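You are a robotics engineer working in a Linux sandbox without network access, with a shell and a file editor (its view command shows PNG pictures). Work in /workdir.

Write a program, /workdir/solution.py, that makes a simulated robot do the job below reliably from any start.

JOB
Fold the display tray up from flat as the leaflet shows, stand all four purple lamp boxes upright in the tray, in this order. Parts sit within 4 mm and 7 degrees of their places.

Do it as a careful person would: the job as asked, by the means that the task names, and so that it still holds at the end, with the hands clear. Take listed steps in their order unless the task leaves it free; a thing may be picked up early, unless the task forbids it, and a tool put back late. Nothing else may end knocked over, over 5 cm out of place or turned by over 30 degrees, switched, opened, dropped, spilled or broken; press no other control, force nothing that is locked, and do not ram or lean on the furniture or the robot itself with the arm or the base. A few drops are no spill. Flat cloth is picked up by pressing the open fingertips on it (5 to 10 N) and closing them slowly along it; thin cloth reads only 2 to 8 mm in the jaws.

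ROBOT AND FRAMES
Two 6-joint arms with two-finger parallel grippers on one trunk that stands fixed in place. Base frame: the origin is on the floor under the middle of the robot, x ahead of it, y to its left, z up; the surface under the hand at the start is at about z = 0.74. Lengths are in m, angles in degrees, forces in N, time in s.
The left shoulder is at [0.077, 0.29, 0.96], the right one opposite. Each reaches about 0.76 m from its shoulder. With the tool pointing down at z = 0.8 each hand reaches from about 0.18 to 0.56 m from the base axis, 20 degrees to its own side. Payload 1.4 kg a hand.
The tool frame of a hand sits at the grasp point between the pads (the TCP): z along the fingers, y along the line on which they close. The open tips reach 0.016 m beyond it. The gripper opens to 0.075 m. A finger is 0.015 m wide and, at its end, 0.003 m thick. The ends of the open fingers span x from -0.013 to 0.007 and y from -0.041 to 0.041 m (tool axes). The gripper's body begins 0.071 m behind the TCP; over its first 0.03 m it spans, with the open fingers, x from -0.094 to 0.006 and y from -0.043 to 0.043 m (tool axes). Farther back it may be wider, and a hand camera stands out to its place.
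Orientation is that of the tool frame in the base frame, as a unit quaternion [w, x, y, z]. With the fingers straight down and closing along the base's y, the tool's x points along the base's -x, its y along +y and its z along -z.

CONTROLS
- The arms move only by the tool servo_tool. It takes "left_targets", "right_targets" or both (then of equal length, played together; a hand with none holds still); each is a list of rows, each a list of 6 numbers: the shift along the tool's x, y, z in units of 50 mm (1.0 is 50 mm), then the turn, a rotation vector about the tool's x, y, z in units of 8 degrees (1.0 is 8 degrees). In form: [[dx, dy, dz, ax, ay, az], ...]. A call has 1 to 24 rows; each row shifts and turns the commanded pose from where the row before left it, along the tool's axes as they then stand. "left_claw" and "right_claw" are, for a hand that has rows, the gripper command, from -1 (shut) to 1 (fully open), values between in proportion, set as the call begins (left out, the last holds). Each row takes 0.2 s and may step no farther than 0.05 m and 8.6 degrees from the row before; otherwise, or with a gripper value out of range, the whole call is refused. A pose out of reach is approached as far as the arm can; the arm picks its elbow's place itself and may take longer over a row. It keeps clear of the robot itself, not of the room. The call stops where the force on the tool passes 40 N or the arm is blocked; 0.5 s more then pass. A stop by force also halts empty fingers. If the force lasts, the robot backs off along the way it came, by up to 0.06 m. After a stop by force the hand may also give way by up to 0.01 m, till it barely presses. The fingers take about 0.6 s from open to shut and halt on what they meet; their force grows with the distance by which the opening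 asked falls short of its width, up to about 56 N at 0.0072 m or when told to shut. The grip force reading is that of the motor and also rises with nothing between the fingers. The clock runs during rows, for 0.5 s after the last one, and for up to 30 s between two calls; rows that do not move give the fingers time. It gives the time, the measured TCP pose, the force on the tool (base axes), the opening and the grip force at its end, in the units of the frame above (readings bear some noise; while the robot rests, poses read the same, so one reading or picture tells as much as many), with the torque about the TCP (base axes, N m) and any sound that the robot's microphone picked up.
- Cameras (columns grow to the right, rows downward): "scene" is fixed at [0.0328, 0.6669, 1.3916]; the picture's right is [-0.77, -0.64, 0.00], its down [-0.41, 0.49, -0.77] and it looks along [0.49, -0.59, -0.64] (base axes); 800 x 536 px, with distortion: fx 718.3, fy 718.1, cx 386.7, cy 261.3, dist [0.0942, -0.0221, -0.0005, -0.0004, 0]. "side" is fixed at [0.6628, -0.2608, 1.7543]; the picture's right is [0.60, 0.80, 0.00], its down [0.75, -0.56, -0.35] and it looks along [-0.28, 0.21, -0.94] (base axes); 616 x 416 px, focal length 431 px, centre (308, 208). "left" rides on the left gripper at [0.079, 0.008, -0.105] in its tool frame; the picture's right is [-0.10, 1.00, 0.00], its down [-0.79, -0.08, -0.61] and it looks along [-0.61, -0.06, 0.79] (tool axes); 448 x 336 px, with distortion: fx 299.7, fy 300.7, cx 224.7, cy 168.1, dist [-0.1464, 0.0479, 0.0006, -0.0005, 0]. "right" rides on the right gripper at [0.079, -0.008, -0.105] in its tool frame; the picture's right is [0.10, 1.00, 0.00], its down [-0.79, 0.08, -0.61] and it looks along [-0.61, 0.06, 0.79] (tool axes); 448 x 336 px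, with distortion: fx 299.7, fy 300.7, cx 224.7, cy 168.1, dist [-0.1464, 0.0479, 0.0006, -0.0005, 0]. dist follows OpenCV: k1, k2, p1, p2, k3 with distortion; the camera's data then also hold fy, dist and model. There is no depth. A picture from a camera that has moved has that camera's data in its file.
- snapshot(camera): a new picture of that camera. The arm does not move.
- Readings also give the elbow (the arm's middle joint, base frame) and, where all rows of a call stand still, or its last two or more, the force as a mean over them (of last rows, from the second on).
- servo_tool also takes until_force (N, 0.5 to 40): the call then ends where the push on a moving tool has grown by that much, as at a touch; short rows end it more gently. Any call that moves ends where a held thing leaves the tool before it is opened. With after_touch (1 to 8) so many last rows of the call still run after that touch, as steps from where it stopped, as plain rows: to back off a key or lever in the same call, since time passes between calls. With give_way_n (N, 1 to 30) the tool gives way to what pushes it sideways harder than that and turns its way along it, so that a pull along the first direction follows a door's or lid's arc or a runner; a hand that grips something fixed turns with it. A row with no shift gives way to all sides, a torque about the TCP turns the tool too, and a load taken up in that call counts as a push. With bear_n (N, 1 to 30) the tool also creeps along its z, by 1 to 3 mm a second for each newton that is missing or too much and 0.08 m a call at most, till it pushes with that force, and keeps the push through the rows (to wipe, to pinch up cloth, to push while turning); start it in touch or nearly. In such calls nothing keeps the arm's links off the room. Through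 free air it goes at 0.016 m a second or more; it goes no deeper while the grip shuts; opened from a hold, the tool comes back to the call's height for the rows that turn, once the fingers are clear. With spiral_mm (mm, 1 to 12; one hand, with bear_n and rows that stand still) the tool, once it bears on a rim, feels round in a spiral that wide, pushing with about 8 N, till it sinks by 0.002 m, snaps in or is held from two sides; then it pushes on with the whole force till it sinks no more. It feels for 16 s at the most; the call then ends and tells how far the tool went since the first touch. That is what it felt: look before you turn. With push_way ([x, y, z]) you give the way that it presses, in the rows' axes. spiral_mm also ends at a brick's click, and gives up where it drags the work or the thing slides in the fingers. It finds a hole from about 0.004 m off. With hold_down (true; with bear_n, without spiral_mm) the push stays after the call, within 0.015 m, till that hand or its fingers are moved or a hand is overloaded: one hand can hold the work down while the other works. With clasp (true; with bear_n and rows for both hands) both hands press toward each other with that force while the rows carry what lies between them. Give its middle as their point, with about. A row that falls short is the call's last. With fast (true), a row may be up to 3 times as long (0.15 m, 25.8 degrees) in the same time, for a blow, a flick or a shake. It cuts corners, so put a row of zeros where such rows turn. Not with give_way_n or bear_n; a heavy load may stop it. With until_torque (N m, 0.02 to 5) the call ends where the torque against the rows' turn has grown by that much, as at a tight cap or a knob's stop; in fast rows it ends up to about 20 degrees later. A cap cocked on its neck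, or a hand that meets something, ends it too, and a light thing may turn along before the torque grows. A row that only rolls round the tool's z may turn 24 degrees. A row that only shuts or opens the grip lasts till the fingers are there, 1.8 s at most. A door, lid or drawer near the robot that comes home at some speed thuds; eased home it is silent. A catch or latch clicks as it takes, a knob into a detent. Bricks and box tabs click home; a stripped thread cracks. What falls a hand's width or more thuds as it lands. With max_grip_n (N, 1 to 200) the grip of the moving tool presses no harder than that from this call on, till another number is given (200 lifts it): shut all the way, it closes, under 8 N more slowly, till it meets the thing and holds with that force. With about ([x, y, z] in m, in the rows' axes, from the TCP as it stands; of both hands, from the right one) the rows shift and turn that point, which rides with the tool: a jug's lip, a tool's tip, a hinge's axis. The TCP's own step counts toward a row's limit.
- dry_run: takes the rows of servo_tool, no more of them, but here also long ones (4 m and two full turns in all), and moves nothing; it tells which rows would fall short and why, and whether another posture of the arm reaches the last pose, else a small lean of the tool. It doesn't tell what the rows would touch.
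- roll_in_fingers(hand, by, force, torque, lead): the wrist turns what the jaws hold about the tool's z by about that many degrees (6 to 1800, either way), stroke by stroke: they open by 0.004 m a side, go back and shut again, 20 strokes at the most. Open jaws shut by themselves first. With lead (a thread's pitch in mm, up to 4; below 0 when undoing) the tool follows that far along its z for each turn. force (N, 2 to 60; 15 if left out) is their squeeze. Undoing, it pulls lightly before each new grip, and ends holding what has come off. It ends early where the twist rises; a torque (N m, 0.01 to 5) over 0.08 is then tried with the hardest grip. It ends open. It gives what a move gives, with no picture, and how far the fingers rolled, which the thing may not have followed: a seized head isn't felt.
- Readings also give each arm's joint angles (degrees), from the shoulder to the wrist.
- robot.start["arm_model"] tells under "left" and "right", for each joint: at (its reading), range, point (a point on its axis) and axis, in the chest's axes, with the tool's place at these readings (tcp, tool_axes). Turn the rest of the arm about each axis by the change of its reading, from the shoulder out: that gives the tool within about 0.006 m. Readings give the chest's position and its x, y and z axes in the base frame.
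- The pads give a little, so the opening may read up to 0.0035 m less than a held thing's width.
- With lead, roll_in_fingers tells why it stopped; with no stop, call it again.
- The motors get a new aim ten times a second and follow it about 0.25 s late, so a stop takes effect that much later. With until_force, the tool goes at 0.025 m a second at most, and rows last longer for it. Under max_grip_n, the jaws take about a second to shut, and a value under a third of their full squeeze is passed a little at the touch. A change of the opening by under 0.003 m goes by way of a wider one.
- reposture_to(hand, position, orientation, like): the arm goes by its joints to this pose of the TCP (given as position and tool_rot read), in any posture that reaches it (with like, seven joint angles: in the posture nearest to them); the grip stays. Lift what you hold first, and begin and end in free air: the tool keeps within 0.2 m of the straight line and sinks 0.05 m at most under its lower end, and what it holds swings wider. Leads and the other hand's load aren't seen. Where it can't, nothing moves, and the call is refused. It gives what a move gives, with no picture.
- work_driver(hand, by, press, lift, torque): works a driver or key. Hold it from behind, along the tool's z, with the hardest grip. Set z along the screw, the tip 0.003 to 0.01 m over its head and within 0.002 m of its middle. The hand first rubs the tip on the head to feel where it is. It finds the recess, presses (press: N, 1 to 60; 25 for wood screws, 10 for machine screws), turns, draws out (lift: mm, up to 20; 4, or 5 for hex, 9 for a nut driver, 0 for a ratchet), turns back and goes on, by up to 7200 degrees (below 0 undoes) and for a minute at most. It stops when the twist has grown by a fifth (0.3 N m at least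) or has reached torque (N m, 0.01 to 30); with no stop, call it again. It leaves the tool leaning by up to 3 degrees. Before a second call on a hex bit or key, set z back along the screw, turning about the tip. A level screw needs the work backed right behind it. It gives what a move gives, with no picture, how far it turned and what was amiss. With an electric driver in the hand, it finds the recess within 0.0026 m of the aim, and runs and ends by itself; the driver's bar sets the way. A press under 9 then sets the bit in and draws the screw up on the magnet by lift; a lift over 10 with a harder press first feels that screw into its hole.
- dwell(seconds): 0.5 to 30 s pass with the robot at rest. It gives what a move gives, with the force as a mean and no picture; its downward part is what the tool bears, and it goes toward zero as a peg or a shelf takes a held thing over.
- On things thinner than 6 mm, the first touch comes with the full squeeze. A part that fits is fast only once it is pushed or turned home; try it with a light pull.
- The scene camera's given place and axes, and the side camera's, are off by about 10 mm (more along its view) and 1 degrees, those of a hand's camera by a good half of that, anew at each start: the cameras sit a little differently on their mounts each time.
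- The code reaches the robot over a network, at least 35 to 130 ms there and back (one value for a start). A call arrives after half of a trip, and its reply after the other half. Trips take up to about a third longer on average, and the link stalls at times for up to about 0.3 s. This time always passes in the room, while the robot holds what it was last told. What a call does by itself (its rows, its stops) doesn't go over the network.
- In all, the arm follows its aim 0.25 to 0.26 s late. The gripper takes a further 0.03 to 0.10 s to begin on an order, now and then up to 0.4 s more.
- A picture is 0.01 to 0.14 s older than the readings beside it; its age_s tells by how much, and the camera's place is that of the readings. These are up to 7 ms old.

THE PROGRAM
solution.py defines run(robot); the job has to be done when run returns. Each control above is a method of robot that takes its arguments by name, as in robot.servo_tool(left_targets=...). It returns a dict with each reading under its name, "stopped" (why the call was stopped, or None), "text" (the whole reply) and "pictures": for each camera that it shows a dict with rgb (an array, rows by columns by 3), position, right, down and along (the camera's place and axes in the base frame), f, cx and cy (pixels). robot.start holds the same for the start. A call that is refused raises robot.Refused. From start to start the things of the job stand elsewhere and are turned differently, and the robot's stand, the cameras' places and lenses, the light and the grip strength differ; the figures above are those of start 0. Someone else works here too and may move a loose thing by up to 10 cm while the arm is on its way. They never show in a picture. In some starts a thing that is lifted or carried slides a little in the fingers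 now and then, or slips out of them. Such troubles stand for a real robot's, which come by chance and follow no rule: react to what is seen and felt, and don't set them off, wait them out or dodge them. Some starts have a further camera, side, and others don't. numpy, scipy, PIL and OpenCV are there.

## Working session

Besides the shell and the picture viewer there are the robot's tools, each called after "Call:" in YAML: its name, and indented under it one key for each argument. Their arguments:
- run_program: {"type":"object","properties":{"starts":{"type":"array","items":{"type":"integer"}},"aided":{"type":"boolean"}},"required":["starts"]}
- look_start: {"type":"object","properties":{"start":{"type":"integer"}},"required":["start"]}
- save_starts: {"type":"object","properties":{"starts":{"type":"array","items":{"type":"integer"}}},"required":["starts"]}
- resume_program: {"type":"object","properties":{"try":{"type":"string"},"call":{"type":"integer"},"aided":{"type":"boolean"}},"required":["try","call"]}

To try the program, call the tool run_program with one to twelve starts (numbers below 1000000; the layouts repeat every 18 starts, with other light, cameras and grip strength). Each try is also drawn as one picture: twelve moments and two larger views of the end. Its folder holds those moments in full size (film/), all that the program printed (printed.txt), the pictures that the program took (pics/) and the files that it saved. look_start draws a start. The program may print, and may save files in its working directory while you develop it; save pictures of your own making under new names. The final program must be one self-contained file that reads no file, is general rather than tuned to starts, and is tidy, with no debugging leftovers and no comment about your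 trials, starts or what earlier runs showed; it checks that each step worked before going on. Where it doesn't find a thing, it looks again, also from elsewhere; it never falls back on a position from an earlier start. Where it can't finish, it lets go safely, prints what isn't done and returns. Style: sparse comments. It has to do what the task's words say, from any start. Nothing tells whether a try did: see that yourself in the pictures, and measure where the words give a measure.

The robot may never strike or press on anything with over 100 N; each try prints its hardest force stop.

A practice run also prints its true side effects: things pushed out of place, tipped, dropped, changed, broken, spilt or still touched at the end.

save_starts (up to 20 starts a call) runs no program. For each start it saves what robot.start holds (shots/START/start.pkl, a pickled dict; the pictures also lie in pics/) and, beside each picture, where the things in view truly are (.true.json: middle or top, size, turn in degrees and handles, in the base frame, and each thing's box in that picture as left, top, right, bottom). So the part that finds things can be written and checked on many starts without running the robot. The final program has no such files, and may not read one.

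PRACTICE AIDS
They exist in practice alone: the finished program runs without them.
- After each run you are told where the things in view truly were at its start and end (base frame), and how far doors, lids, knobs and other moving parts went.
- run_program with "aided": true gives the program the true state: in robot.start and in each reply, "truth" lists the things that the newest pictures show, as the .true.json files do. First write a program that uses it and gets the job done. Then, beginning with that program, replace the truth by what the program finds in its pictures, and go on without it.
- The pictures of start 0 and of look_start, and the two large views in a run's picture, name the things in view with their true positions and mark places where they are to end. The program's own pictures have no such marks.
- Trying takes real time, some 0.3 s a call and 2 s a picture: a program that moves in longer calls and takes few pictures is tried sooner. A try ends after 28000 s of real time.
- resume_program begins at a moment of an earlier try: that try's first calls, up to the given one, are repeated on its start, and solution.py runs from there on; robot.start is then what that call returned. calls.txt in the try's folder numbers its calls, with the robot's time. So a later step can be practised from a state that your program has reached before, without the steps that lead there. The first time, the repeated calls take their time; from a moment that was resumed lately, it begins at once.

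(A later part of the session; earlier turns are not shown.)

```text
truly, parts that move: display tray left front ear turns from 90 (shut) to 0 (open) degrees: 0 at the start, -13.5 to 163 on the way, 89.4 at the end; display tray front wall turns from 90 (shut) to 0 (open) degrees: -0 at the start, -0 to 143 on the way, 91.4 at the end; display tray left outer wall turns from 90 (shut) to 0 (open) degrees: 0 at the start, 0 to 90.8 on the way, 89.5 at the end; display tray left wall top turns from 90 (shut) to 0 (open) degrees: -0 at the start, -0.1 to 97.4 on the way, 90.7 at the end; display tray left inner wall turns from 90 (shut) to 0 (open) degrees: -0 at the start, -0.1 to 112.2 on the way, 88.5 at the end; display tray left back ear turns from 90 (shut) to 0 (open) degrees: 0 at the start, -0.2 to 166.2 on the way, 89.4 at the end; display tray back wall turns from 90 (shut) to 0 (open) degrees: -0 at the start, -0 to 134.4 on the way, 91.4 at the end; display tray right front ear turns from 90 (shut) to 0 (open) degrees: 0 at the start, -13.5 to 167.3 on the way, 89.5 at the end

start 116: the program ran to its end; ended at 906 s after 502 calls; force stops 0; side effects: none; picture: runs/069_start116/film.png
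truly, at the start (base frame, m): display tray middle [0.517, 0.008, 0.741], turned -126.0 degrees; purple lamp box middle [0.613, 0.399, 0.788], turned 17.0 degrees; purple lamp box middle [0.413, 0.233, 0.788], turned 7.0 degrees; purple lamp box middle [0.452, -0.329, 0.788], turned 126.0 degrees; purple lamp box middle [0.577, -0.255, 0.788], turned -71.0 degrees; display tray right inner wall middle [0.393, -0.163, 0.741], turned to -0.0 degrees (shut 90.0, open 0.0); display tray right wall top middle [0.41, -0.14, 0.741], turned to -0.0 degrees (shut 90.0, open 0.0)
truly, at the end (base frame, m): display tray middle [0.393, 0.008, 0.741], turned -86.0 degrees; purple lamp box middle [0.383, 0.098, 0.791], turned 4.0 degrees; purple lamp box middle [0.388, 0.037, 0.791], turned 4.0 degrees; purple lamp box middle [0.399, -0.08, 0.791], turned -177.0 degrees; purple lamp box middle [0.394, -0.026, 0.791], turned 3.0 degrees; display tray right wall top middle [0.402, -0.114, 0.794], turned to 90.7 degrees (shut 90.0, open 0.0); display tray right front ear middle [0.376, -0.116, 0.766], turned to 89.5 degrees (shut 90.0, open 0.0); display tray right outer wall middle [0.402, -0.117, 0.768], turned to 89.5 degrees (shut 90.0, open 0.0); display tray left wall top middle [0.384, 0.131, 0.794], turned to 90.9 degrees (shut 90.0, open 0.0); display tray right inner wall middle [0.401, -0.11, 0.769], turned to 88.5 degrees (shut 90.0, open 0.0); display tray left front ear middle [0.358, 0.129, 0.766], turned to 90.0 degrees (shut 90.0, open 0.0); display tray left outer wall middle [0.384, 0.134, 0.768], turned to 89.5 degrees (shut 90.0, open 0.0); display tray right back ear middle [0.427, -0.112, 0.766], turned to 89.5 degrees (shut 90.0, open 0.0); display tray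 left inner wall middle [0.384, 0.127, 0.769], turned to 88.3 degrees (shut 90.0, open 0.0); display tray left back ear middle [0.41, 0.132, 0.766], turned to 90.0 degrees (shut 90.0, open 0.0); display tray front wall middle [0.347, 0.005, 0.768], turned to 91.4 degrees (shut 90.0, open 0.0)
truly, parts that move: display tray right inner wall turns from 90 (shut) to 0 (open) degrees: -0 at the start, -0 to 112.6 on the way, 88.5 at the end; display tray right wall top turns from 90 (shut) to 0 (open) degrees: -0 at the start, -0 to 98.3 on the way, 90.7 at the end; display tray right front ear turns from 90 (shut) to 0 (open) degrees: 0 at the start, -18.2 to 160.1 on the way, 89.5 at the end; display tray right outer wall turns from 90 (shut) to 0 (open) degrees: 0 at the start, 0 to 90.7 on the way, 89.5 at the end; display tray front wall turns from 90 (shut) to 0 (open) degrees: -0 at the start, -0 to 144.6 on the way, 91.4 at the end; display tray right back ear turns from 90 (shut) to 0 (open) degrees: 0 at the start, -1 to 157.3 on the way, 89.5 at the end; display tray left front ear turns from 90 (shut) to 0 (open) degrees: 0 at the start, -18.2 to 165.5 on the way, 90 at the end; display tray left outer wall turns from 90 (shut) to 0 (open) degrees: 0 at the start, 0 to 90.8 on the way, 89.5 at the end

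start 117: the program ran to its end; ended at 1015 s after 620 calls; force stops 0; side effects: none; picture: runs/069_start117/film.png
truly, at the start (base frame, m): display tray middle [0.382, -0.144, 0.741], turned 111.0 degrees; purple lamp box middle [0.216, 0.127, 0.788], turned -43.0 degrees; purple lamp box middle [0.29, 0.246, 0.788], turned 160.0 degrees; purple lamp box middle [0.235, -0.186, 0.788], turned -140.0 degrees; purple lamp box middle [0.638, -0.346, 0.788], turned -47.0 degrees; display tray right inner wall middle [0.306, 0.053, 0.741], turned to -0.0 degrees (shut 90.0, open 0.0); display tray left back ear middle [0.366, -0.303, 0.741], turned to 0.0 degrees (shut 90.0, open 0.0); display tray right wall top middle [0.316, 0.026, 0.741], turned to -0.0 degrees (shut 90.0, open 0.0); display tray right outer wall middle [0.327, -0.002, 0.741], turned to 0.0 degrees (shut 90.0, open 0.0); display tray left outer wall middle [0.436, -0.287, 0.741], turned to 0.0 degrees (shut 90.0, open 0.0); display tray right back ear middle [0.264, -0.037, 0.741], turned to 0.0 degrees (shut 90.0, open 0.0); display tray left wall top middle [0.447, -0.315, 0.741], turned to -0.0 degrees (shut 90.0, open 0.0); display tray left inner wall middle [0.457, -0.342, 0.741], turned to -0.0 degrees (shut 90.0, open 0.0); display tray back wall middle [0.313, -0.171, 0.741], turned to -0.0 degrees (shut 90.0, open 0.0); display tray right front ear middle [0.398, 0.014, 0.741], turned to 0.0 degrees (shut 90.0, open 0.0); display tray left front ear middle [0.499, -0.252, 0.741], turned to 0.0 degrees (shut 90.0, open 0.0)
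truly, at the end (base frame, m): display tray middle [0.372, -0.006, 0.741], turned 92.0 degrees; purple lamp box middle [0.369, 0.083, 0.791], turned 92.0 degrees; purple lamp box middle [0.37, 0.028, 0.791], turned 92.0 degrees; purple lamp box middle [0.371, -0.04, 0.791], turned -89.0 degrees; purple lamp box middle [0.372, -0.095, 0.791], turned 2.0 degrees; display tray left wall top middle [0.375, -0.129, 0.794], turned to 90.6 degrees (shut 90.0, open 0.0); display tray right wall top middle [0.368, 0.116, 0.795], turned to 90.4 degrees (shut 90.0, open 0.0); display tray left back ear middle [0.349, -0.13, 0.766], turned to 89.4 degrees (shut 90.0, open 0.0); display tray left outer wall middle [0.376, -0.132, 0.768], turned to 89.5 degrees (shut 90.0, open 0.0); display tray right back ear middle [0.342, 0.116, 0.766], turned to 89.5 degrees (shut 90.0, open 0.0); display tray right outer wall middle [0.368, 0.12, 0.768], turned to 89.5 degrees (shut 90.0, open 0.0); display tray left inner wall middle [0.375, -0.125, 0.769], turned to 88.6 degrees (shut 90.0, open 0.0); display tray right inner wall middle [0.368, 0.113, 0.769], turned to 88.8 degrees (shut 90.0, open 0.0); display tray right front ear middle [0.394, 0.117, 0.766], turned to 89.5 degrees (shut 90.0, open 0.0); display tray left front ear middle [0.401, -0.128, 0.766], turned to 89.4 degrees (shut 90.0, open 0.0); display tray back wall middle [0.326, -0.008, 0.768], turned to 91.4 degrees (shut 90.0, open 0.0)
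truly, parts that move: display tray right inner wall turns from 90 (shut) to 0 (open) degrees: -0 at the start, -0.2 to 111.5 on the way, 88.8 at the end; display tray left back ear turns from 90 (shut) to 0 (open) degrees: 0 at the start, -13 to 168.8 on the way, 89.4 at the end; display tray right wall top turns from 90 (shut) to 0 (open) degrees: -0 at the start, -0 to 96.4 on the way, 90.4 at the end; display tray right outer wall turns from 90 (shut) to 0 (open) degrees: 0 at the start, 0 to 90.9 on the way, 89.5 at the end; display tray left outer wall turns from 90 (shut) to 0 (open) degrees: 0 at the start, 0 to 90.9 on the way, 89.5 at the end; display tray right back ear turns from 90 (shut) to 0 (open) degrees: 0 at the start, -13 to 163.5 on the way, 89.5 at the end; display tray left wall top turns from 90 (shut) to 0 (open) degrees: -0 at the start, -0 to 97 on the way, 90.6 at the end; display tray left inner wall turns from 90 (shut) to 0 (open) degrees: -0 at the start, -0 to 111.3 on the way, 88.6 at the end

start 118: the program ran to its end; ended at 853 s after 463 calls; force stops 0; side effects: none; picture: runs/069_start118/film.png
truly, at the start (base frame, m): display tray middle [0.446, -0.045, 0.741], turned -79.0 degrees; purple lamp box middle [0.259, 0.069, 0.788], turned 120.0 degrees; purple lamp box middle [0.492, 0.241, 0.788], turned 106.0 degrees; purple lamp box middle [0.327, -0.347, 0.788], turned 111.0 degrees; purple lamp box middle [0.366, -0.457, 0.788], turned 82.0 degrees; display tray right front ear middle [0.404, -0.199, 0.741], turned to 0.0 degrees (shut 90.0, open 0.0); display tray right outer wall middle [0.476, -0.195, 0.741], turned to 0.0 degrees (shut 90.0, open 0.0); display tray right wall top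 middle [0.482, -0.224, 0.741], turned to -0.0 degrees (shut 90.0, open 0.0); display tray right inner wall middle [0.488, -0.253, 0.741], turned to -0.0 degrees (shut 90.0, open 0.0); display tray front wall middle [0.374, -0.06, 0.741], turned to -0.0 degrees (shut 90.0, open 0.0); display tray right back ear middle [0.544, -0.171, 0.741], turned to 0.0 degrees (shut 90.0, open 0.0); display tray left inner wall middle [0.404, 0.162, 0.741], turned to -0.0 degrees (shut 90.0, open 0.0); display tray back wall middle [0.518, -0.031, 0.741], turned to -0.0 degrees (shut 90.0, open 0.0); display tray left wall top middle [0.41, 0.133, 0.741], turned to -0.0 degrees (shut 90.0, open 0.0); display tray left front ear middle [0.348, 0.08, 0.741], turned to 0.0 degrees (shut 90.0, open 0.0); display tray left outer wall middle [0.416, 0.104, 0.741], turned to 0.0 degrees (shut 90.0, open 0.0)
truly, at the end (base frame, m): display tray middle [0.383, -0.007, 0.741], turned -83.0 degrees; purple lamp box middle [0.379, 0.023, 0.791], turned 96.0 degrees; purple lamp box middle [0.371, 0.081, 0.791], turned 9.0 degrees; purple lamp box middle [0.385, -0.042, 0.791], turned -174.0 degrees; purple lamp box middle [0.391, -0.096, 0.791], turned 97.0 degrees; display tray right wall top middle [0.397, -0.129, 0.795], turned to 90.4 degrees (shut 90.0, open 0.0); display tray right front ear middle [0.372, -0.132, 0.766], turned to 89.9 degrees (shut 90.0, open 0.0); display tray left wall top middle [0.369, 0.115, 0.795], turned to 89.8 degrees (shut 90.0, open 0.0); display tray right outer wall middle [0.398, -0.132, 0.768], turned to 89.5 degrees (shut 90.0, open 0.0); display tray right inner wall middle [0.397, -0.125, 0.769], turned to 88.8 degrees (shut 90.0, open 0.0);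 display tray left outer wall middle [0.369, 0.118, 0.768], turned to 89.5 degrees (shut 90.0, open 0.0); display tray left front ear middle [0.343, 0.112, 0.766], turned to 90.0 degrees (shut 90.0, open 0.0); display tray left inner wall middle [0.369, 0.111, 0.769], turned to 89.4 degrees (shut 90.0, open 0.0); display tray right back ear middle [0.423, -0.126, 0.766], turned to 89.9 degrees (shut 90.0, open 0.0); display tray left back ear middle [0.395, 0.118, 0.766], turned to 89.9 degrees (shut 90.0, open 0.0); display tray front wall middle [0.338, -0.012, 0.768], turned to 91.4 degrees (shut 90.0, open 0.0)
truly, parts that move: display tray right front ear turns from 90 (shut) to 0 (open) degrees: 0 at the start, -16 to 167 on the way, 89.9 at the end; display tray right outer wall turns from 90 (shut) to 0 (open) degrees: 0 at the start, 0 to 90.7 on the way, 89.5 at the end; display tray right wall top turns from 90 (shut) to 0 (open) degrees: -0 at the start, -0 to 98.1 on the way, 90.4 at the end; display tray right inner wall turns from 90 (shut) to 0 (open) degrees: -0 at the start, -0 to 113.4 on the way, 88.8 at the end; display tray front wall turns from 90 (shut) to 0 (open) degrees: -0 at the start, -0 to 143.7 on the way, 91.4 at the end; display tray right back ear turns from 90 (shut) to 0 (open) degrees: 0 at the start, 0 to 158.8 on the way, 89.9 at the end; display tray left inner wall turns from 90 (shut) to 0 (open) degrees: -0 at the start, -0.1 to 111 on the way, 89.4 at the end; display tray back wall turns from 90 (shut) to 0 (open) degrees: -0 at the start, -0 to 133.5 on the way, 91.4 at the end

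start 119: the program ran to its end; ended at 891 s after 491 calls; force stops 0; side effects: none; picture: runs/069_start119/film.png
truly, at the start (base frame, m): display tray middle [0.45, 0.052, 0.741], turned -109.0 degrees; purple lamp box middle [0.465, 0.368, 0.788], turned -140.0 degrees; purple lamp box middle [0.633, 0.226, 0.788], turned -148.0 degrees; purple lamp box middle [0.264, -0.213, 0.788], turned -7.0 degrees; purple lamp box middle [0.319, -0.366, 0.788], turned 17.0 degrees; display tray right front ear middle [0.336, -0.059, 0.741], turned to 0.0 degrees (shut 90.0, open 0.0); display tray left front ear middle [0.429, 0.21, 0.741], turned to 0.0 degrees (shut 90.0, open 0.0); display tray right wall top middle [0.39, -0.12, 0.741], turned to -0.0 degrees (shut 90.0, open 0.0); display tray right inner wall middle [0.381, -0.147, 0.741], turned to -0.0 degrees (shut 90.0, open 0.0); display tray right outer wall middle [0.4, -0.092, 0.741], turned to 0.0 degrees (shut 90.0, open 0.0); display tray front wall middle [0.381, 0.076, 0.741], turned to -0.0 degrees (shut 90.0, open 0.0); display tray left outer wall middle [0.5, 0.196, 0.741], turned to 0.0 degrees (shut 90.0, open 0.0); display tray right back ear middle [0.471, -0.106, 0.741], turned to 0.0 degrees (shut 90.0, open 0.0); display tray left wall top middle [0.51, 0.224, 0.741], turned to -0.0 degrees (shut 90.0, open 0.0); display tray left inner wall middle [0.519, 0.252, 0.741], turned to -0.0 degrees (shut 90.0, open 0.0); display tray left back ear middle [0.564, 0.163, 0.741], turned to 0.0 degrees (shut 90.0, open 0.0)
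truly, at the end (base frame, m): display tray middle [0.379, -0.016, 0.741], turned -93.0 degrees; purple lamp box middle [0.382, 0.013, 0.791], turned 177.0 degrees; purple lamp box middle [0.382, 0.071, 0.791], turned 87.0 degrees; purple lamp box middle [0.376, -0.105, 0.791], turned 87.0 degrees; purple lamp box middle [0.377, -0.051, 0.791], turned 88.0 degrees; display tray right wall top middle [0.373, -0.138, 0.795], turned to 90.2 degrees (shut 90.0, open 0.0); display tray left wall top middle [0.386, 0.107, 0.794], turned to 90.6 degrees (shut 90.0, open 0.0); display tray right outer wall middle [0.373, -0.142, 0.768], turned to 89.5 degrees (shut 90.0, open 0.0); display tray right inner wall middle [0.373, -0.135, 0.769], turned to 89.0 degrees (shut 90.0, open 0.0); display tray left front ear middle [0.36, 0.108, 0.766], turned to 89.5 degrees (shut 90.0, open 0.0); display tray left outer wall middle [0.386, 0.11, 0.768], turned to 89.5 degrees (shut 90.0, open 0.0); display tray right back ear middle [0.399, -0.139, 0.766], turned to 90.0 degrees (shut 90.0, open 0.0); display tray left inner wall middle [0.385, 0.103, 0.769], turned to 88.6 degrees (shut 90.0, open 0.0); display tray left back ear middle [0.411, 0.105, 0.766], turned to 89.6 degrees (shut 90.0, open 0.0); display tray front wall middle [0.334, -0.014, 0.768], turned to 91.4 degrees (shut 90.0, open 0.0); display tray back wall middle [0.425, -0.018, 0.768], turned to 91.4 degrees (shut 90.0, open 0.0)
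truly, parts that move: display tray right front ear turns from 90 (shut) to 0 (open) degrees: 0 at the start, -13.2 to 169.3 on the way, 90 at the end; display tray left front ear turns from 90 (shut) to 0 (open) degrees: 0 at the start, -13.2 to 162.3 on the way, 89.5 at the end; display tray right wall top turns from 90 (shut) to 0 (open) degrees: -0 at the start, -0.1 to 97.7 on the way, 90.2 at the end; display tray right inner wall turns from 90 (shut) to 0 (open) degrees: -0 at the start, -0 to 112.1 on the way, 89 at the end; display tray right outer wall turns from 90 (shut) to 0 (open) degrees: 0 at the start, 0 to 90.7 on the way, 89.5 at the end; display tray front wall turns from 90 (shut) to 0 (open) degrees: -0 at the start, -0 to 142.8 on the way, 91.4 at the end; display tray left outer wall turns from 90 (shut) to 0 (open) degrees: 0 at the start, 0 to 90.9 on the way, 89.5 at the end; display tray right back ear turns from 90 (shut) to 0 (open) degrees: 0 at the start, 0 to 159.6 on the way, 90 at the end

start 120: the program ran to its end; ended at 863 s after 496 calls; force stops 0; side effects: none; picture: runs/069_start120/film.png
truly, at the start (base frame, m): display tray middle [0.434, -0.17, 0.741], turned -110.0 degrees; purple lamp box middle [0.433, 0.214, 0.788], turned 74.0 degrees; purple lamp box middle [0.613, 0.187, 0.788], turned -77.0 degrees; purple lamp box middle [0.265, -0.244, 0.788], turned -109.0 degrees; purple lamp box middle [0.598, -0.22, 0.788], turned 24.0 degrees; display tray right inner wall middle [0.36, -0.369, 0.741], turned to -0.0 degrees (shut 90.0, open 0.0); display tray right wall top middle [0.37, -0.341, 0.741], turned to -0.0 degrees (shut 90.0, open 0.0); display tray right front ear middle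 [0.317, -0.279, 0.741], turned to 0.0 degrees (shut 90.0, open 0.0); display tray right outer wall middle [0.381, -0.313, 0.741], turned to 0.0 degrees (shut 90.0, open 0.0); display tray right back ear middle [0.451, -0.329, 0.741], turned to 0.0 degrees (shut 90.0, open 0.0)
truly, at the end (base frame, m): display tray middle [0.358, -0.002, 0.741], turned -88.0 degrees; purple lamp box middle [0.355, 0.029, 0.791], turned 2.0 degrees; purple lamp box middle [0.352, 0.088, 0.791], turned -89.0 degrees; purple lamp box middle [0.359, -0.091, 0.791], turned -88.0 degrees; purple lamp box middle [0.358, -0.035, 0.791], turned 2.0 degrees; display tray right wall top middle [0.361, -0.125, 0.794], turned to 90.6 degrees (shut 90.0, open 0.0); display tray left wall top middle [0.354, 0.121, 0.794], turned to 91.6 degrees (shut 90.0, open 0.0); display tray right front ear middle [0.335, -0.125, 0.766], turned to 90.0 degrees (shut 90.0, open 0.0); display tray right outer wall middle [0.362, -0.128, 0.768], turned to 89.5 degrees (shut 90.0, open 0.0); display tray left front ear middle [0.328, 0.12, 0.766], turned to 89.7 degrees (shut 90.0, open 0.0); display tray right inner wall middle [0.361, -0.121, 0.769], turned to 88.6 degrees (shut 90.0, open 0.0); display tray left outer wall middle [0.354, 0.124, 0.768], turned to 89.5 degrees (shut 90.0, open 0.0); display tray left inner wall middle [0.354, 0.117, 0.769], turned to 87.6 degrees (shut 90.0, open 0.0); display tray right back ear middle [0.387, -0.124, 0.766], turned to 89.9 degrees (shut 90.0, open 0.0); display tray left back ear middle [0.38, 0.121, 0.766], turned to 89.4 degrees (shut 90.0, open 0.0); display tray front wall middle [0.312, -0.003, 0.768], turned to 91.4 degrees (shut 90.0, open 0.0)
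truly, parts that move: display tray right inner wall turns from 90 (shut) to 0 (open) degrees: -0 at the start, -0 to 111.6 on the way, 88.6 at the end; display tray right wall top turns from 90 (shut) to 0 (open) degrees: -0 at the start, -0 to 98 on the way, 90.6 at the end; display tray right front ear turns from 90 (shut) to 0 (open) degrees: 0 at the start, -16.5 to 169.2 on the way, 90 at the end; display tray right outer wall turns from 90 (shut) to 0 (open) degrees: 0 at the start, 0 to 90.7 on the way, 89.5 at the end; display tray right back ear turns from 90 (shut) to 0 (open) degrees: 0 at the start, -1.1 to 156.8 on the way, 89.9 at the end; display tray front wall turns from 90 (shut) to 0 (open) degrees: -0 at the start, -0 to 143.9 on the way, 91.4 at the end; display tray left front ear turns from 90 (shut) to 0 (open) degrees: 0 at the start, -16.5 to 161.9 on the way, 89.7 at the end; display tray back wall turns from 90 (shut) to 0 (open) degrees: -0 at the start, -0 to 135.2 on the way, 91.4 at the end

start 121: the program ran to its end; ended at 823 s after 462 calls; force stops 0; side effects: none; picture: runs/069_start121/film.png
truly, at the start (base frame, m): display tray middle [0.457, -0.028, 0.741], turned -87.0 degrees; purple lamp box middle [0.603, 0.226, 0.788], turned 28.0 degrees; purple lamp box middle [0.534, 0.383, 0.788], turned -4.0 degrees; purple lamp box middle [0.338, -0.356, 0.788], turned 146.0 degrees; purple lamp box middle [0.614, -0.165, 0.788], turned -142.0 degrees; display tray front wall middle [0.383, -0.032, 0.741], turned to -0.0 degrees (shut 90.0, open 0.0); display tray right front ear middle [0.392, -0.174, 0.741], turned to 0.0 degrees (shut 90.0, open 0.0); display tray left front ear middle [0.378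, 0.11, 0.741], turned to 0.0 degrees (shut 90.0, open 0.0); display tray right outer wall middle [0.464, -0.181, 0.741], turned to 0.0 degrees (shut 90.0, open 0.0); display tray right wall top middle [0.465, -0.21, 0.741], turned to -0.0 degrees (shut 90.0, open 0.0); display tray right inner wall middle [0.467, -0.239, 0.741], turned to -0.0 degrees (shut 90.0, open 0.0); display tray back wall middle [0.53, -0.025, 0.741], turned to -0.0 degrees (shut 90.0, open 0.0); display tray left outer wall middle [0.449, 0.124, 0.741], turned to 0.0 degrees (shut 90.0, open 0.0); display tray right back ear middle [0.535, -0.167, 0.741], turned to 0.0 degrees (shut 90.0, open 0.0); display tray left wall top middle [0.448, 0.154, 0.741], turned to -0.0 degrees (shut 90.0, open 0.0); display tray left inner wall middle [0.446, 0.183, 0.741], turned to -0.0 degrees (shut 90.0, open 0.0)
truly, at the end (base frame, m): display tray middle [0.375, -0.013, 0.741], turned -87.0 degrees; purple lamp box middle [0.371, 0.076, 0.791], turned -87.0 degrees; purple lamp box middle [0.376, 0.019, 0.791], turned -87.0 degrees; purple lamp box middle [0.376, -0.044, 0.791], turned -176.0 degrees; purple lamp box middle [0.379, -0.102, 0.791], turned -176.0 degrees; display tray right wall top middle [0.383, -0.135, 0.794], turned to 90.6 degrees (shut 90.0, open 0.0); display tray left wall top middle [0.368, 0.11, 0.795], turned to 90.3 degrees (shut 90.0, open 0.0); display tray right front ear middle [0.357, -0.137, 0.766], turned to 90.0 degrees (shut 90.0, open 0.0); display tray right outer wall middle [0.383, -0.139, 0.768], turned to 89.5 degrees (shut 90.0, open 0.0); display tray left front ear middle [0.342, 0.108, 0.766], turned to 89.5 degrees (shut 90.0, open 0.0); display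 tray left outer wall middle [0.368, 0.113, 0.768], turned to 89.5 degrees (shut 90.0, open 0.0); display tray right inner wall middle [0.383, -0.132, 0.769], turned to 88.7 degrees (shut 90.0, open 0.0); display tray left inner wall middle [0.368, 0.106, 0.769], turned to 88.9 degrees (shut 90.0, open 0.0); display tray left back ear middle [0.394, 0.111, 0.766], turned to 89.5 degrees (shut 90.0, open 0.0); display tray right back ear middle [0.409, -0.134, 0.766], turned to 89.7 degrees (shut 90.0, open 0.0); display tray front wall middle [0.33, -0.016, 0.768], turned to 91.4 degrees (shut 90.0, open 0.0)
truly, parts that move: display tray front wall turns from 90 (shut) to 0 (open) degrees: -0 at the start, -0 to 143.2 on the way, 91.4 at the end; display tray right front ear turns from 90 (shut) to 0 (open) degrees: 0 at the start, -14 to 168.8 on the way, 90 at the end; display tray left front ear turns from 90 (shut) to 0 (open) degrees: 0 at the start, -14 to 162.3 on the way, 89.5 at the end; display tray right outer wall turns from 90 (shut) to 0 (open) degrees: 0 at the start, 0 to 90.6 on the way, 89.5 at the end; display tray right wall top turns from 90 (shut) to 0 (open) degrees: -0 at the start, -0 to 97.4 on the way, 90.6 at the end; display tray right inner wall turns from 90 (shut) to 0 (open) degrees: -0 at the start, -0 to 110.6 on the way, 88.7 at the end; display tray back wall turns from 90 (shut) to 0 (open) degrees: -0 at the start, -0 to 133.9 on the way, 91.4 at the end; display tray left outer wall turns from 90 (shut) to 0 (open) degrees: 0 at the start, 0 to 90.8 on the way, 89.5 at the end

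start 122: the program ran to its end; ended at 872 s after 475 calls; force stops 0; side effects: none; picture: runs/069_start122/film.png
truly, at the start (base frame, m): display tray middle [0.448, 0.009, 0.741], turned -82.0 degrees; purple lamp box middle [0.368, 0.335, 0.788], turned -58.0 degrees; purple lamp box middle [0.492, 0.457, 0.788], turned -49.0 degrees; purple lamp box middle [0.254, -0.219, 0.788], turned -87.0 degrees; purple lamp box middle [0.563, -0.341, 0.788], turned 0.0 degrees; display tray left inner wall middle [0.418, 0.218, 0.741], turned to -0.0 degrees (shut 90.0, open 0.0); display tray left wall top middle [0.422, 0.189, 0.741], turned to -0.0 degrees (shut 90.0, open 0.0); display tray left outer wall middle [0.426, 0.16, 0.741], turned to 0.0 degrees (shut 90.0, open 0.0); display tray right front ear middle [0.398, -0.142, 0.741], turned to 0.0 degrees (shut 90.0, open 0.0); display tray left front ear middle [0.357, 0.139, 0.741], turned to 0.0 degrees (shut 90.0, open 0.0); display tray front wall middle [0.376, -0.002, 0.741], turned to -0.0 degrees (shut 90.0, open 0.0); display tray left back ear middle [0.498, 0.16, 0.741], turned to 0.0 degrees (shut 90.0, open 0.0); display tray right outer wall middle [0.47, -0.142, 0.741], turned to 0.0 degrees (shut 90.0, open 0.0); display tray right wall top middle [0.474, -0.172, 0.741], turned to -0.0 degrees (shut 90.0, open 0.0); display tray right inner wall middle [0.478, -0.2, 0.741], turned to -0.0 degrees (shut 90.0, open 0.0); display tray right back ear middle [0.539, -0.122, 0.741], turned to 0.0 degrees (shut 90.0, open 0.0)
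truly, at the end (base frame, m): display tray middle [0.372, -0.011, 0.741], turned -90.0 degrees; purple lamp box middle [0.371, 0.078, 0.791], turned -90.0 degrees; purple lamp box middle [0.371, 0.019, 0.791], turned -91.0 degrees; purple lamp box middle [0.372, -0.046, 0.791], turned 1.0 degrees; purple lamp box middle [0.372, -0.1, 0.791], turned 90.0 degrees; display tray right wall top middle [0.372, -0.134, 0.795], turned to 90.4 degrees (shut 90.0, open 0.0); display tray right front ear middle [0.346, -0.133, 0.766], turned to 89.6 degrees (shut 90.0, open 0.0); display tray left wall top middle [0.371, 0.112, 0.795], turned to 90.2 degrees (shut 90.0, open 0.0); display tray right outer wall middle [0.372, -0.137, 0.768], turned to 89.5 degrees (shut 90.0, open 0.0); display tray right inner wall middle [0.372, -0.13, 0.769], turned to 88.8 degrees (shut 90.0, open 0.0); display tray left front ear middle [0.345, 0.111, 0.766], turned to 90.0 degrees (shut 90.0, open 0.0); display tray left outer wall middle [0.371, 0.115, 0.768], turned to 89.5 degrees (shut 90.0, open 0.0); display tray right back ear middle [0.398, -0.133, 0.766], turned to 89.6 degrees (shut 90.0, open 0.0); display tray left inner wall middle [0.371, 0.108, 0.769], turned to 89.0 degrees (shut 90.0, open 0.0); display tray left back ear middle [0.397, 0.112, 0.766], turned to 90.0 degrees (shut 90.0, open 0.0); display tray front wall middle [0.326, -0.011, 0.768], turned to 91.4 degrees (shut 90.0, open 0.0)
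truly, parts that move: display tray left inner wall turns from 90 (shut) to 0 (open) degrees: -0 at the start, -0.1 to 110.6 on the way, 89 at the end; display tray left wall top turns from 90 (shut) to 0 (open) degrees: -0 at the start, -0 to 97.5 on the way, 90.2 at the end; display tray left outer wall turns from 90 (shut) to 0 (open) degrees: 0 at the start, 0 to 90.8 on the way, 89.5 at the end; display tray right front ear turns from 90 (shut) to 0 (open) degrees: 0 at the start, -12.8 to 165.3 on the way, 89.6 at the end; display tray left front ear turns from 90 (shut) to 0 (open) degrees: 0 at the start, -12.8 to 158.3 on the way, 90 at the end; display tray front wall turns from 90 (shut) to 0 (open) degrees: -0 at the start, -0 to 142.6 on the way, 91.4 at the end; display tray left back ear turns from 90 (shut) to 0 (open) degrees: 0 at the start, -0.3 to 164 on the way, 90 at the end; display tray right outer wall turns from 90 (shut) to 0 (open) degrees: 0 at the start, 0 to 90.9 on the way, 89.5 at the end

start 123: the program ran to its end; ended at 850 s after 464 calls; force stops 0; side effects: none; picture: runs/069_start123/film.png
truly, at the start (base frame, m): display tray middle [0.363, -0.128, 0.741], turned -84.0 degrees; purple lamp box middle [0.495, 0.204, 0.788], turned 86.0 degrees; purple lamp box middle [0.42, 0.282, 0.788], turned 172.0 degrees; purple lamp box middle [0.61, -0.486, 0.788], turned -166.0 degrees; purple lamp box middle [0.282, -0.524, 0.788], turned 2.0 degrees; display tray right front ear middle [0.306, -0.277, 0.741], turned to 0.0 degrees (shut 90.0, open 0.0); display tray right wall top middle [0.381, -0.31, 0.741], turned to -0.0 degrees (shut 90.0, open 0.0); display tray right outer wall middle [0.378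, -0.28, 0.741], turned to 0.0 degrees (shut 90.0, open 0.0); display tray right inner wall middle [0.384, -0.339, 0.741], turned to -0.0 degrees (shut 90.0, open 0.0); display tray right back ear middle [0.448, -0.263, 0.741], turned to 0.0 degrees (shut 90.0, open 0.0); display tray front wall middle [0.29, -0.135, 0.741], turned to -0.0 degrees (shut 90.0, open 0.0); display tray back wall middle [0.436, -0.121, 0.741], turned to -0.0 degrees (shut 90.0, open 0.0); display tray left inner wall middle [0.342, 0.082, 0.741], turned to -0.0 degrees (shut 90.0, open 0.0); display tray left front ear middle [0.278, 0.007, 0.741], turned to 0.0 degrees (shut 90.0, open 0.0); display tray left wall top middle [0.345, 0.053, 0.741], turned to -0.0 degrees (shut 90.0, open 0.0); display tray left outer wall middle [0.348, 0.024, 0.741], turned to 0.0 degrees (shut 90.0, open 0.0)
truly, at the end (base frame, m): display tray middle [0.348, -0.001, 0.741], turned -93.0 degrees; purple lamp box middle [0.352, 0.089, 0.791], turned -3.0 degrees; purple lamp box middle [0.349, 0.034, 0.791], turned 177.0 degrees; purple lamp box middle [0.346, -0.028, 0.791], turned 178.0 degrees; purple lamp box middle [0.346, -0.09, 0.791], turned 87.0 degrees; display tray right wall top middle [0.343, -0.123, 0.794], turned to 90.7 degrees (shut 90.0, open 0.0); display tray left wall top middle [0.354, 0.122, 0.794], turned to 91.2 degrees (shut 90.0, open 0.0); display tray right outer wall middle [0.343, -0.127, 0.768], turned to 89.5 degrees (shut 90.0, open 0.0); display tray right front ear middle [0.317, -0.122, 0.766], turned to 89.8 degrees (shut 90.0, open 0.0); display tray left front ear middle [0.328, 0.123, 0.766], turned to 90.0 degrees (shut 90.0, open 0.0); display tray left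 outer wall middle [0.354, 0.125, 0.768], turned to 89.5 degrees (shut 90.0, open 0.0); display tray right inner wall middle [0.343, -0.12, 0.769], turned to 88.5 degrees (shut 90.0, open 0.0); display tray left inner wall middle [0.354, 0.118, 0.769], turned to 88.0 degrees (shut 90.0, open 0.0); display tray right back ear middle [0.369, -0.124, 0.766], turned to 89.7 degrees (shut 90.0, open 0.0); display tray left back ear middle [0.38, 0.12, 0.766], turned to 90.0 degrees (shut 90.0, open 0.0); display tray front wall middle [0.303, 0.001, 0.768], turned to 91.4 degrees (shut 90.0, open 0.0)
truly, parts that move: display tray right front ear turns from 90 (shut) to 0 (open) degrees: 0 at the start, -13.5 to 158.2 on the way, 89.8 at the end; display tray right wall top turns from 90 (shut) to 0 (open) degrees: -0 at the start, -0 to 97.6 on the way, 90.7 at the end; display tray right outer wall turns from 90 (shut) to 0 (open) degrees: 0 at the start, 0 to 90.7 on the way, 89.5 at the end; display tray right inner wall turns from 90 (shut) to 0 (open) degrees: -0 at the start, -0 to 111 on the way, 88.5 at the end; display tray right back ear turns from 90 (shut) to 0 (open) degrees: 0 at the start, -0.6 to 157 on the way, 89.7 at the end; display tray front wall turns from 90 (shut) to 0 (open) degrees: -0 at the start, -0 to 142.9 on the way, 91.4 at the end; display tray back wall turns from 90 (shut) to 0 (open) degrees: -0 at the start, -0 to 134.8 on the way, 91.4 at the end; display tray left inner wall turns from 90 (shut) to 0 (open) degrees: -0 at the start, -0 to 111.7 on the way, 88 at the end

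start 124: the program ran to its end; ended at 828 s after 468 calls; force stops 0; side effects: none; picture: runs/069_start124/film.png
truly, at the start (base frame, m): display tray middle [0.356, 0.003, 0.741], turned -100.0 degrees; purple lamp box middle [0.556, 0.165, 0.788], turned 80.0 degrees; purple lamp box middle [0.503, 0.361, 0.788], turned -171.0 degrees; purple lamp box middle [0.546, -0.193, 0.788], turned -86.0 degrees; purple lamp box middle [0.536, -0.336, 0.788], turned -127.0 degrees; display tray right wall top middle [0.325, -0.177, 0.741], turned to -0.0 degrees (shut 90.0, open 0.0); display tray right outer wall middle [0.33, -0.148, 0.741], turned to 0.0 degrees (shut 90.0, open 0.0); display tray right inner wall middle [0.32, -0.206, 0.741], turned to -0.0 degrees (shut 90.0, open 0.0); display tray right back ear middle [0.402, -0.15, 0.741], turned to 0.0 degrees (shut 90.0, open 0.0); display tray right front ear middle [0.262, -0.126, 0.741], turned to 0.0 degrees (shut 90.0, open 0.0); display tray back wall middle [0.428, -0.01, 0.741], turned to -0.0 degrees (shut 90.0, open 0.0); display tray front wall middle [0.284, 0.015, 0.741], turned to -0.0 degrees (shut 90.0, open 0.0); display tray left inner wall middle [0.392, 0.211, 0.741], turned to -0.0 degrees (shut 90.0, open 0.0); display tray left back ear middle [0.45, 0.131, 0.741], turned to 0.0 degrees (shut 90.0, open 0.0); display tray left wall top middle [0.387, 0.183, 0.741], turned to -0.0 degrees (shut 90.0, open 0.0); display tray left front ear middle [0.309, 0.155, 0.741], turned to 0.0 degrees (shut 90.0, open 0.0)
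truly, at the end (base frame, m): display tray middle [0.366, -0.012, 0.741], turned -91.0 degrees; purple lamp box middle [0.364, 0.077, 0.791], turned -1.0 degrees; purple lamp box middle [0.366, 0.023, 0.791], turned 89.0 degrees; purple lamp box middle [0.365, -0.041, 0.791], turned -2.0 degrees; purple lamp box middle [0.361, -0.1, 0.791], turned -91.0 degrees; display tray right wall top middle [0.364, -0.135, 0.794], turned to 90.9 degrees (shut 90.0, open 0.0); display tray left wall top middle [0.369, 0.111, 0.794], turned to 90.7 degrees (shut 90.0, open 0.0); display tray right outer wall middle [0.364, -0.138, 0.768], turned to 89.5 degrees (shut 90.0, open 0.0); display tray left front ear middle [0.343, 0.111, 0.766], turned to 89.5 degrees (shut 90.0, open 0.0); display tray right inner wall middle [0.364, -0.131, 0.769], turned to 88.3 degrees (shut 90.0, open 0.0); display tray left outer wall middle [0.369, 0.114, 0.768], turned to 89.5 degrees (shut 90.0, open 0.0); display tray left inner wall middle [0.369, 0.107, 0.769], turned to 88.5 degrees (shut 90.0, open 0.0); display tray right back ear middle [0.39, -0.135, 0.766], turned to 89.4 degrees (shut 90.0, open 0.0); display tray left back ear middle [0.395, 0.11, 0.766], turned to 89.4 degrees (shut 90.0, open 0.0); display tray front wall middle [0.32, -0.011, 0.768], turned to 91.4 degrees (shut 90.0, open 0.0); display tray back wall middle [0.412, -0.013, 0.768], turned to 91.4 degrees (shut 90.0, open 0.0)
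truly, parts that move: display tray right wall top turns from 90 (shut) to 0 (open) degrees: -0 at the start, -1 to 98.1 on the way, 90.9 at the end; display tray right outer wall turns from 90 (shut) to 0 (open) degrees: 0 at the start, 0 to 90.7 on the way, 89.5 at the end; display tray right inner wall turns from 90 (shut) to 0 (open) degrees: -0 at the start, -0 to 111.4 on the way, 88.3 at the end; display tray right back ear turns from 90 (shut) to 0 (open) degrees: 0 at the start, -1.6 to 156.7 on the way, 89.4 at the end; display tray right front ear turns from 90 (shut) to 0 (open) degrees: 0 at the start, -12.8 to 157.2 on the way, 89.4 at the end; display tray back wall turns from 90 (shut) to 0 (open) degrees: -0 at the start, -0 to 135.6 on the way, 91.4 at the end; display tray front wall turns from 90 (shut) to 0 (open) degrees: -0 at the start, -0 to 142.6 on the way, 91.4 at the end; display tray left inner wall turns from 90 (shut) to 0 (open) degrees: -0 at the start, -0.1 to 110.4 on the way, 88.5 at the end
```

```bash
cd /workdir; for d in runs/069_start*; do echo "$d printed: [$(cat $d/printed.txt)] same file: $(cmp -s $d/solution.py solution.py && echo yes || echo no)"; done; awk 'length>120' solution.py; grep -n "trace\|open(\|pickle\|truth\|#D" solution.py; grep -n "^\s*#" solution.py; ls runs/069_start123/film
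```

```text
runs/069_start113 printed: [] same file: yes
runs/069_start114 printed: [] same file: yes
runs/069_start115 printed: [] same file: yes
runs/069_start116 printed: [] same file: yes
runs/069_start117 printed: [] same file: yes
runs/069_start118 printed: [] same file: yes
runs/069_start119 printed: [] same file: yes
runs/069_start120 printed: [] same file: yes
runs/069_start121 printed: [] same file: yes
runs/069_start122 printed: [] same file: yes
runs/069_start123 printed: [] same file: yes
runs/069_start124 printed: [] same file: yes
24:# ---------------------------------------------------------------- geometry
110:# ---------------------------------------------------------------- moving
259:# ---------------------------------------------------------------- pictures
369:# ---------------------------------------------------------------- the tray
568:# ---------------------------------------------------------------- the table and the boxes
788:# ---------------------------------------------------------------- folding
794:    # The trailing finger pushes off the middle line and so turns the blank; the leading one makes up for that.
886:        # Pressed down, the soft wrist gives way toward the lean at which both tips bear.
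1081:# ---------------------------------------------------------------- the job
1110:    # -- looking
1166:    # -- moving the blank
1185:    # -- moving boxes
1238:        # A box's side can pass for a faint lid, so that counts only right after a survey.
1313:    # -- folding
1413:    # -- filling
1459:            # The last box may have slipped right into its gap.
00_0s.png
01_32s.png
02_68s.png
03_91s.png
04_120s.png
05_193s.png
06_243s.png
07_361s.png
08_457s.png
09_565s.png
10_778s.png
11_850s.png
```

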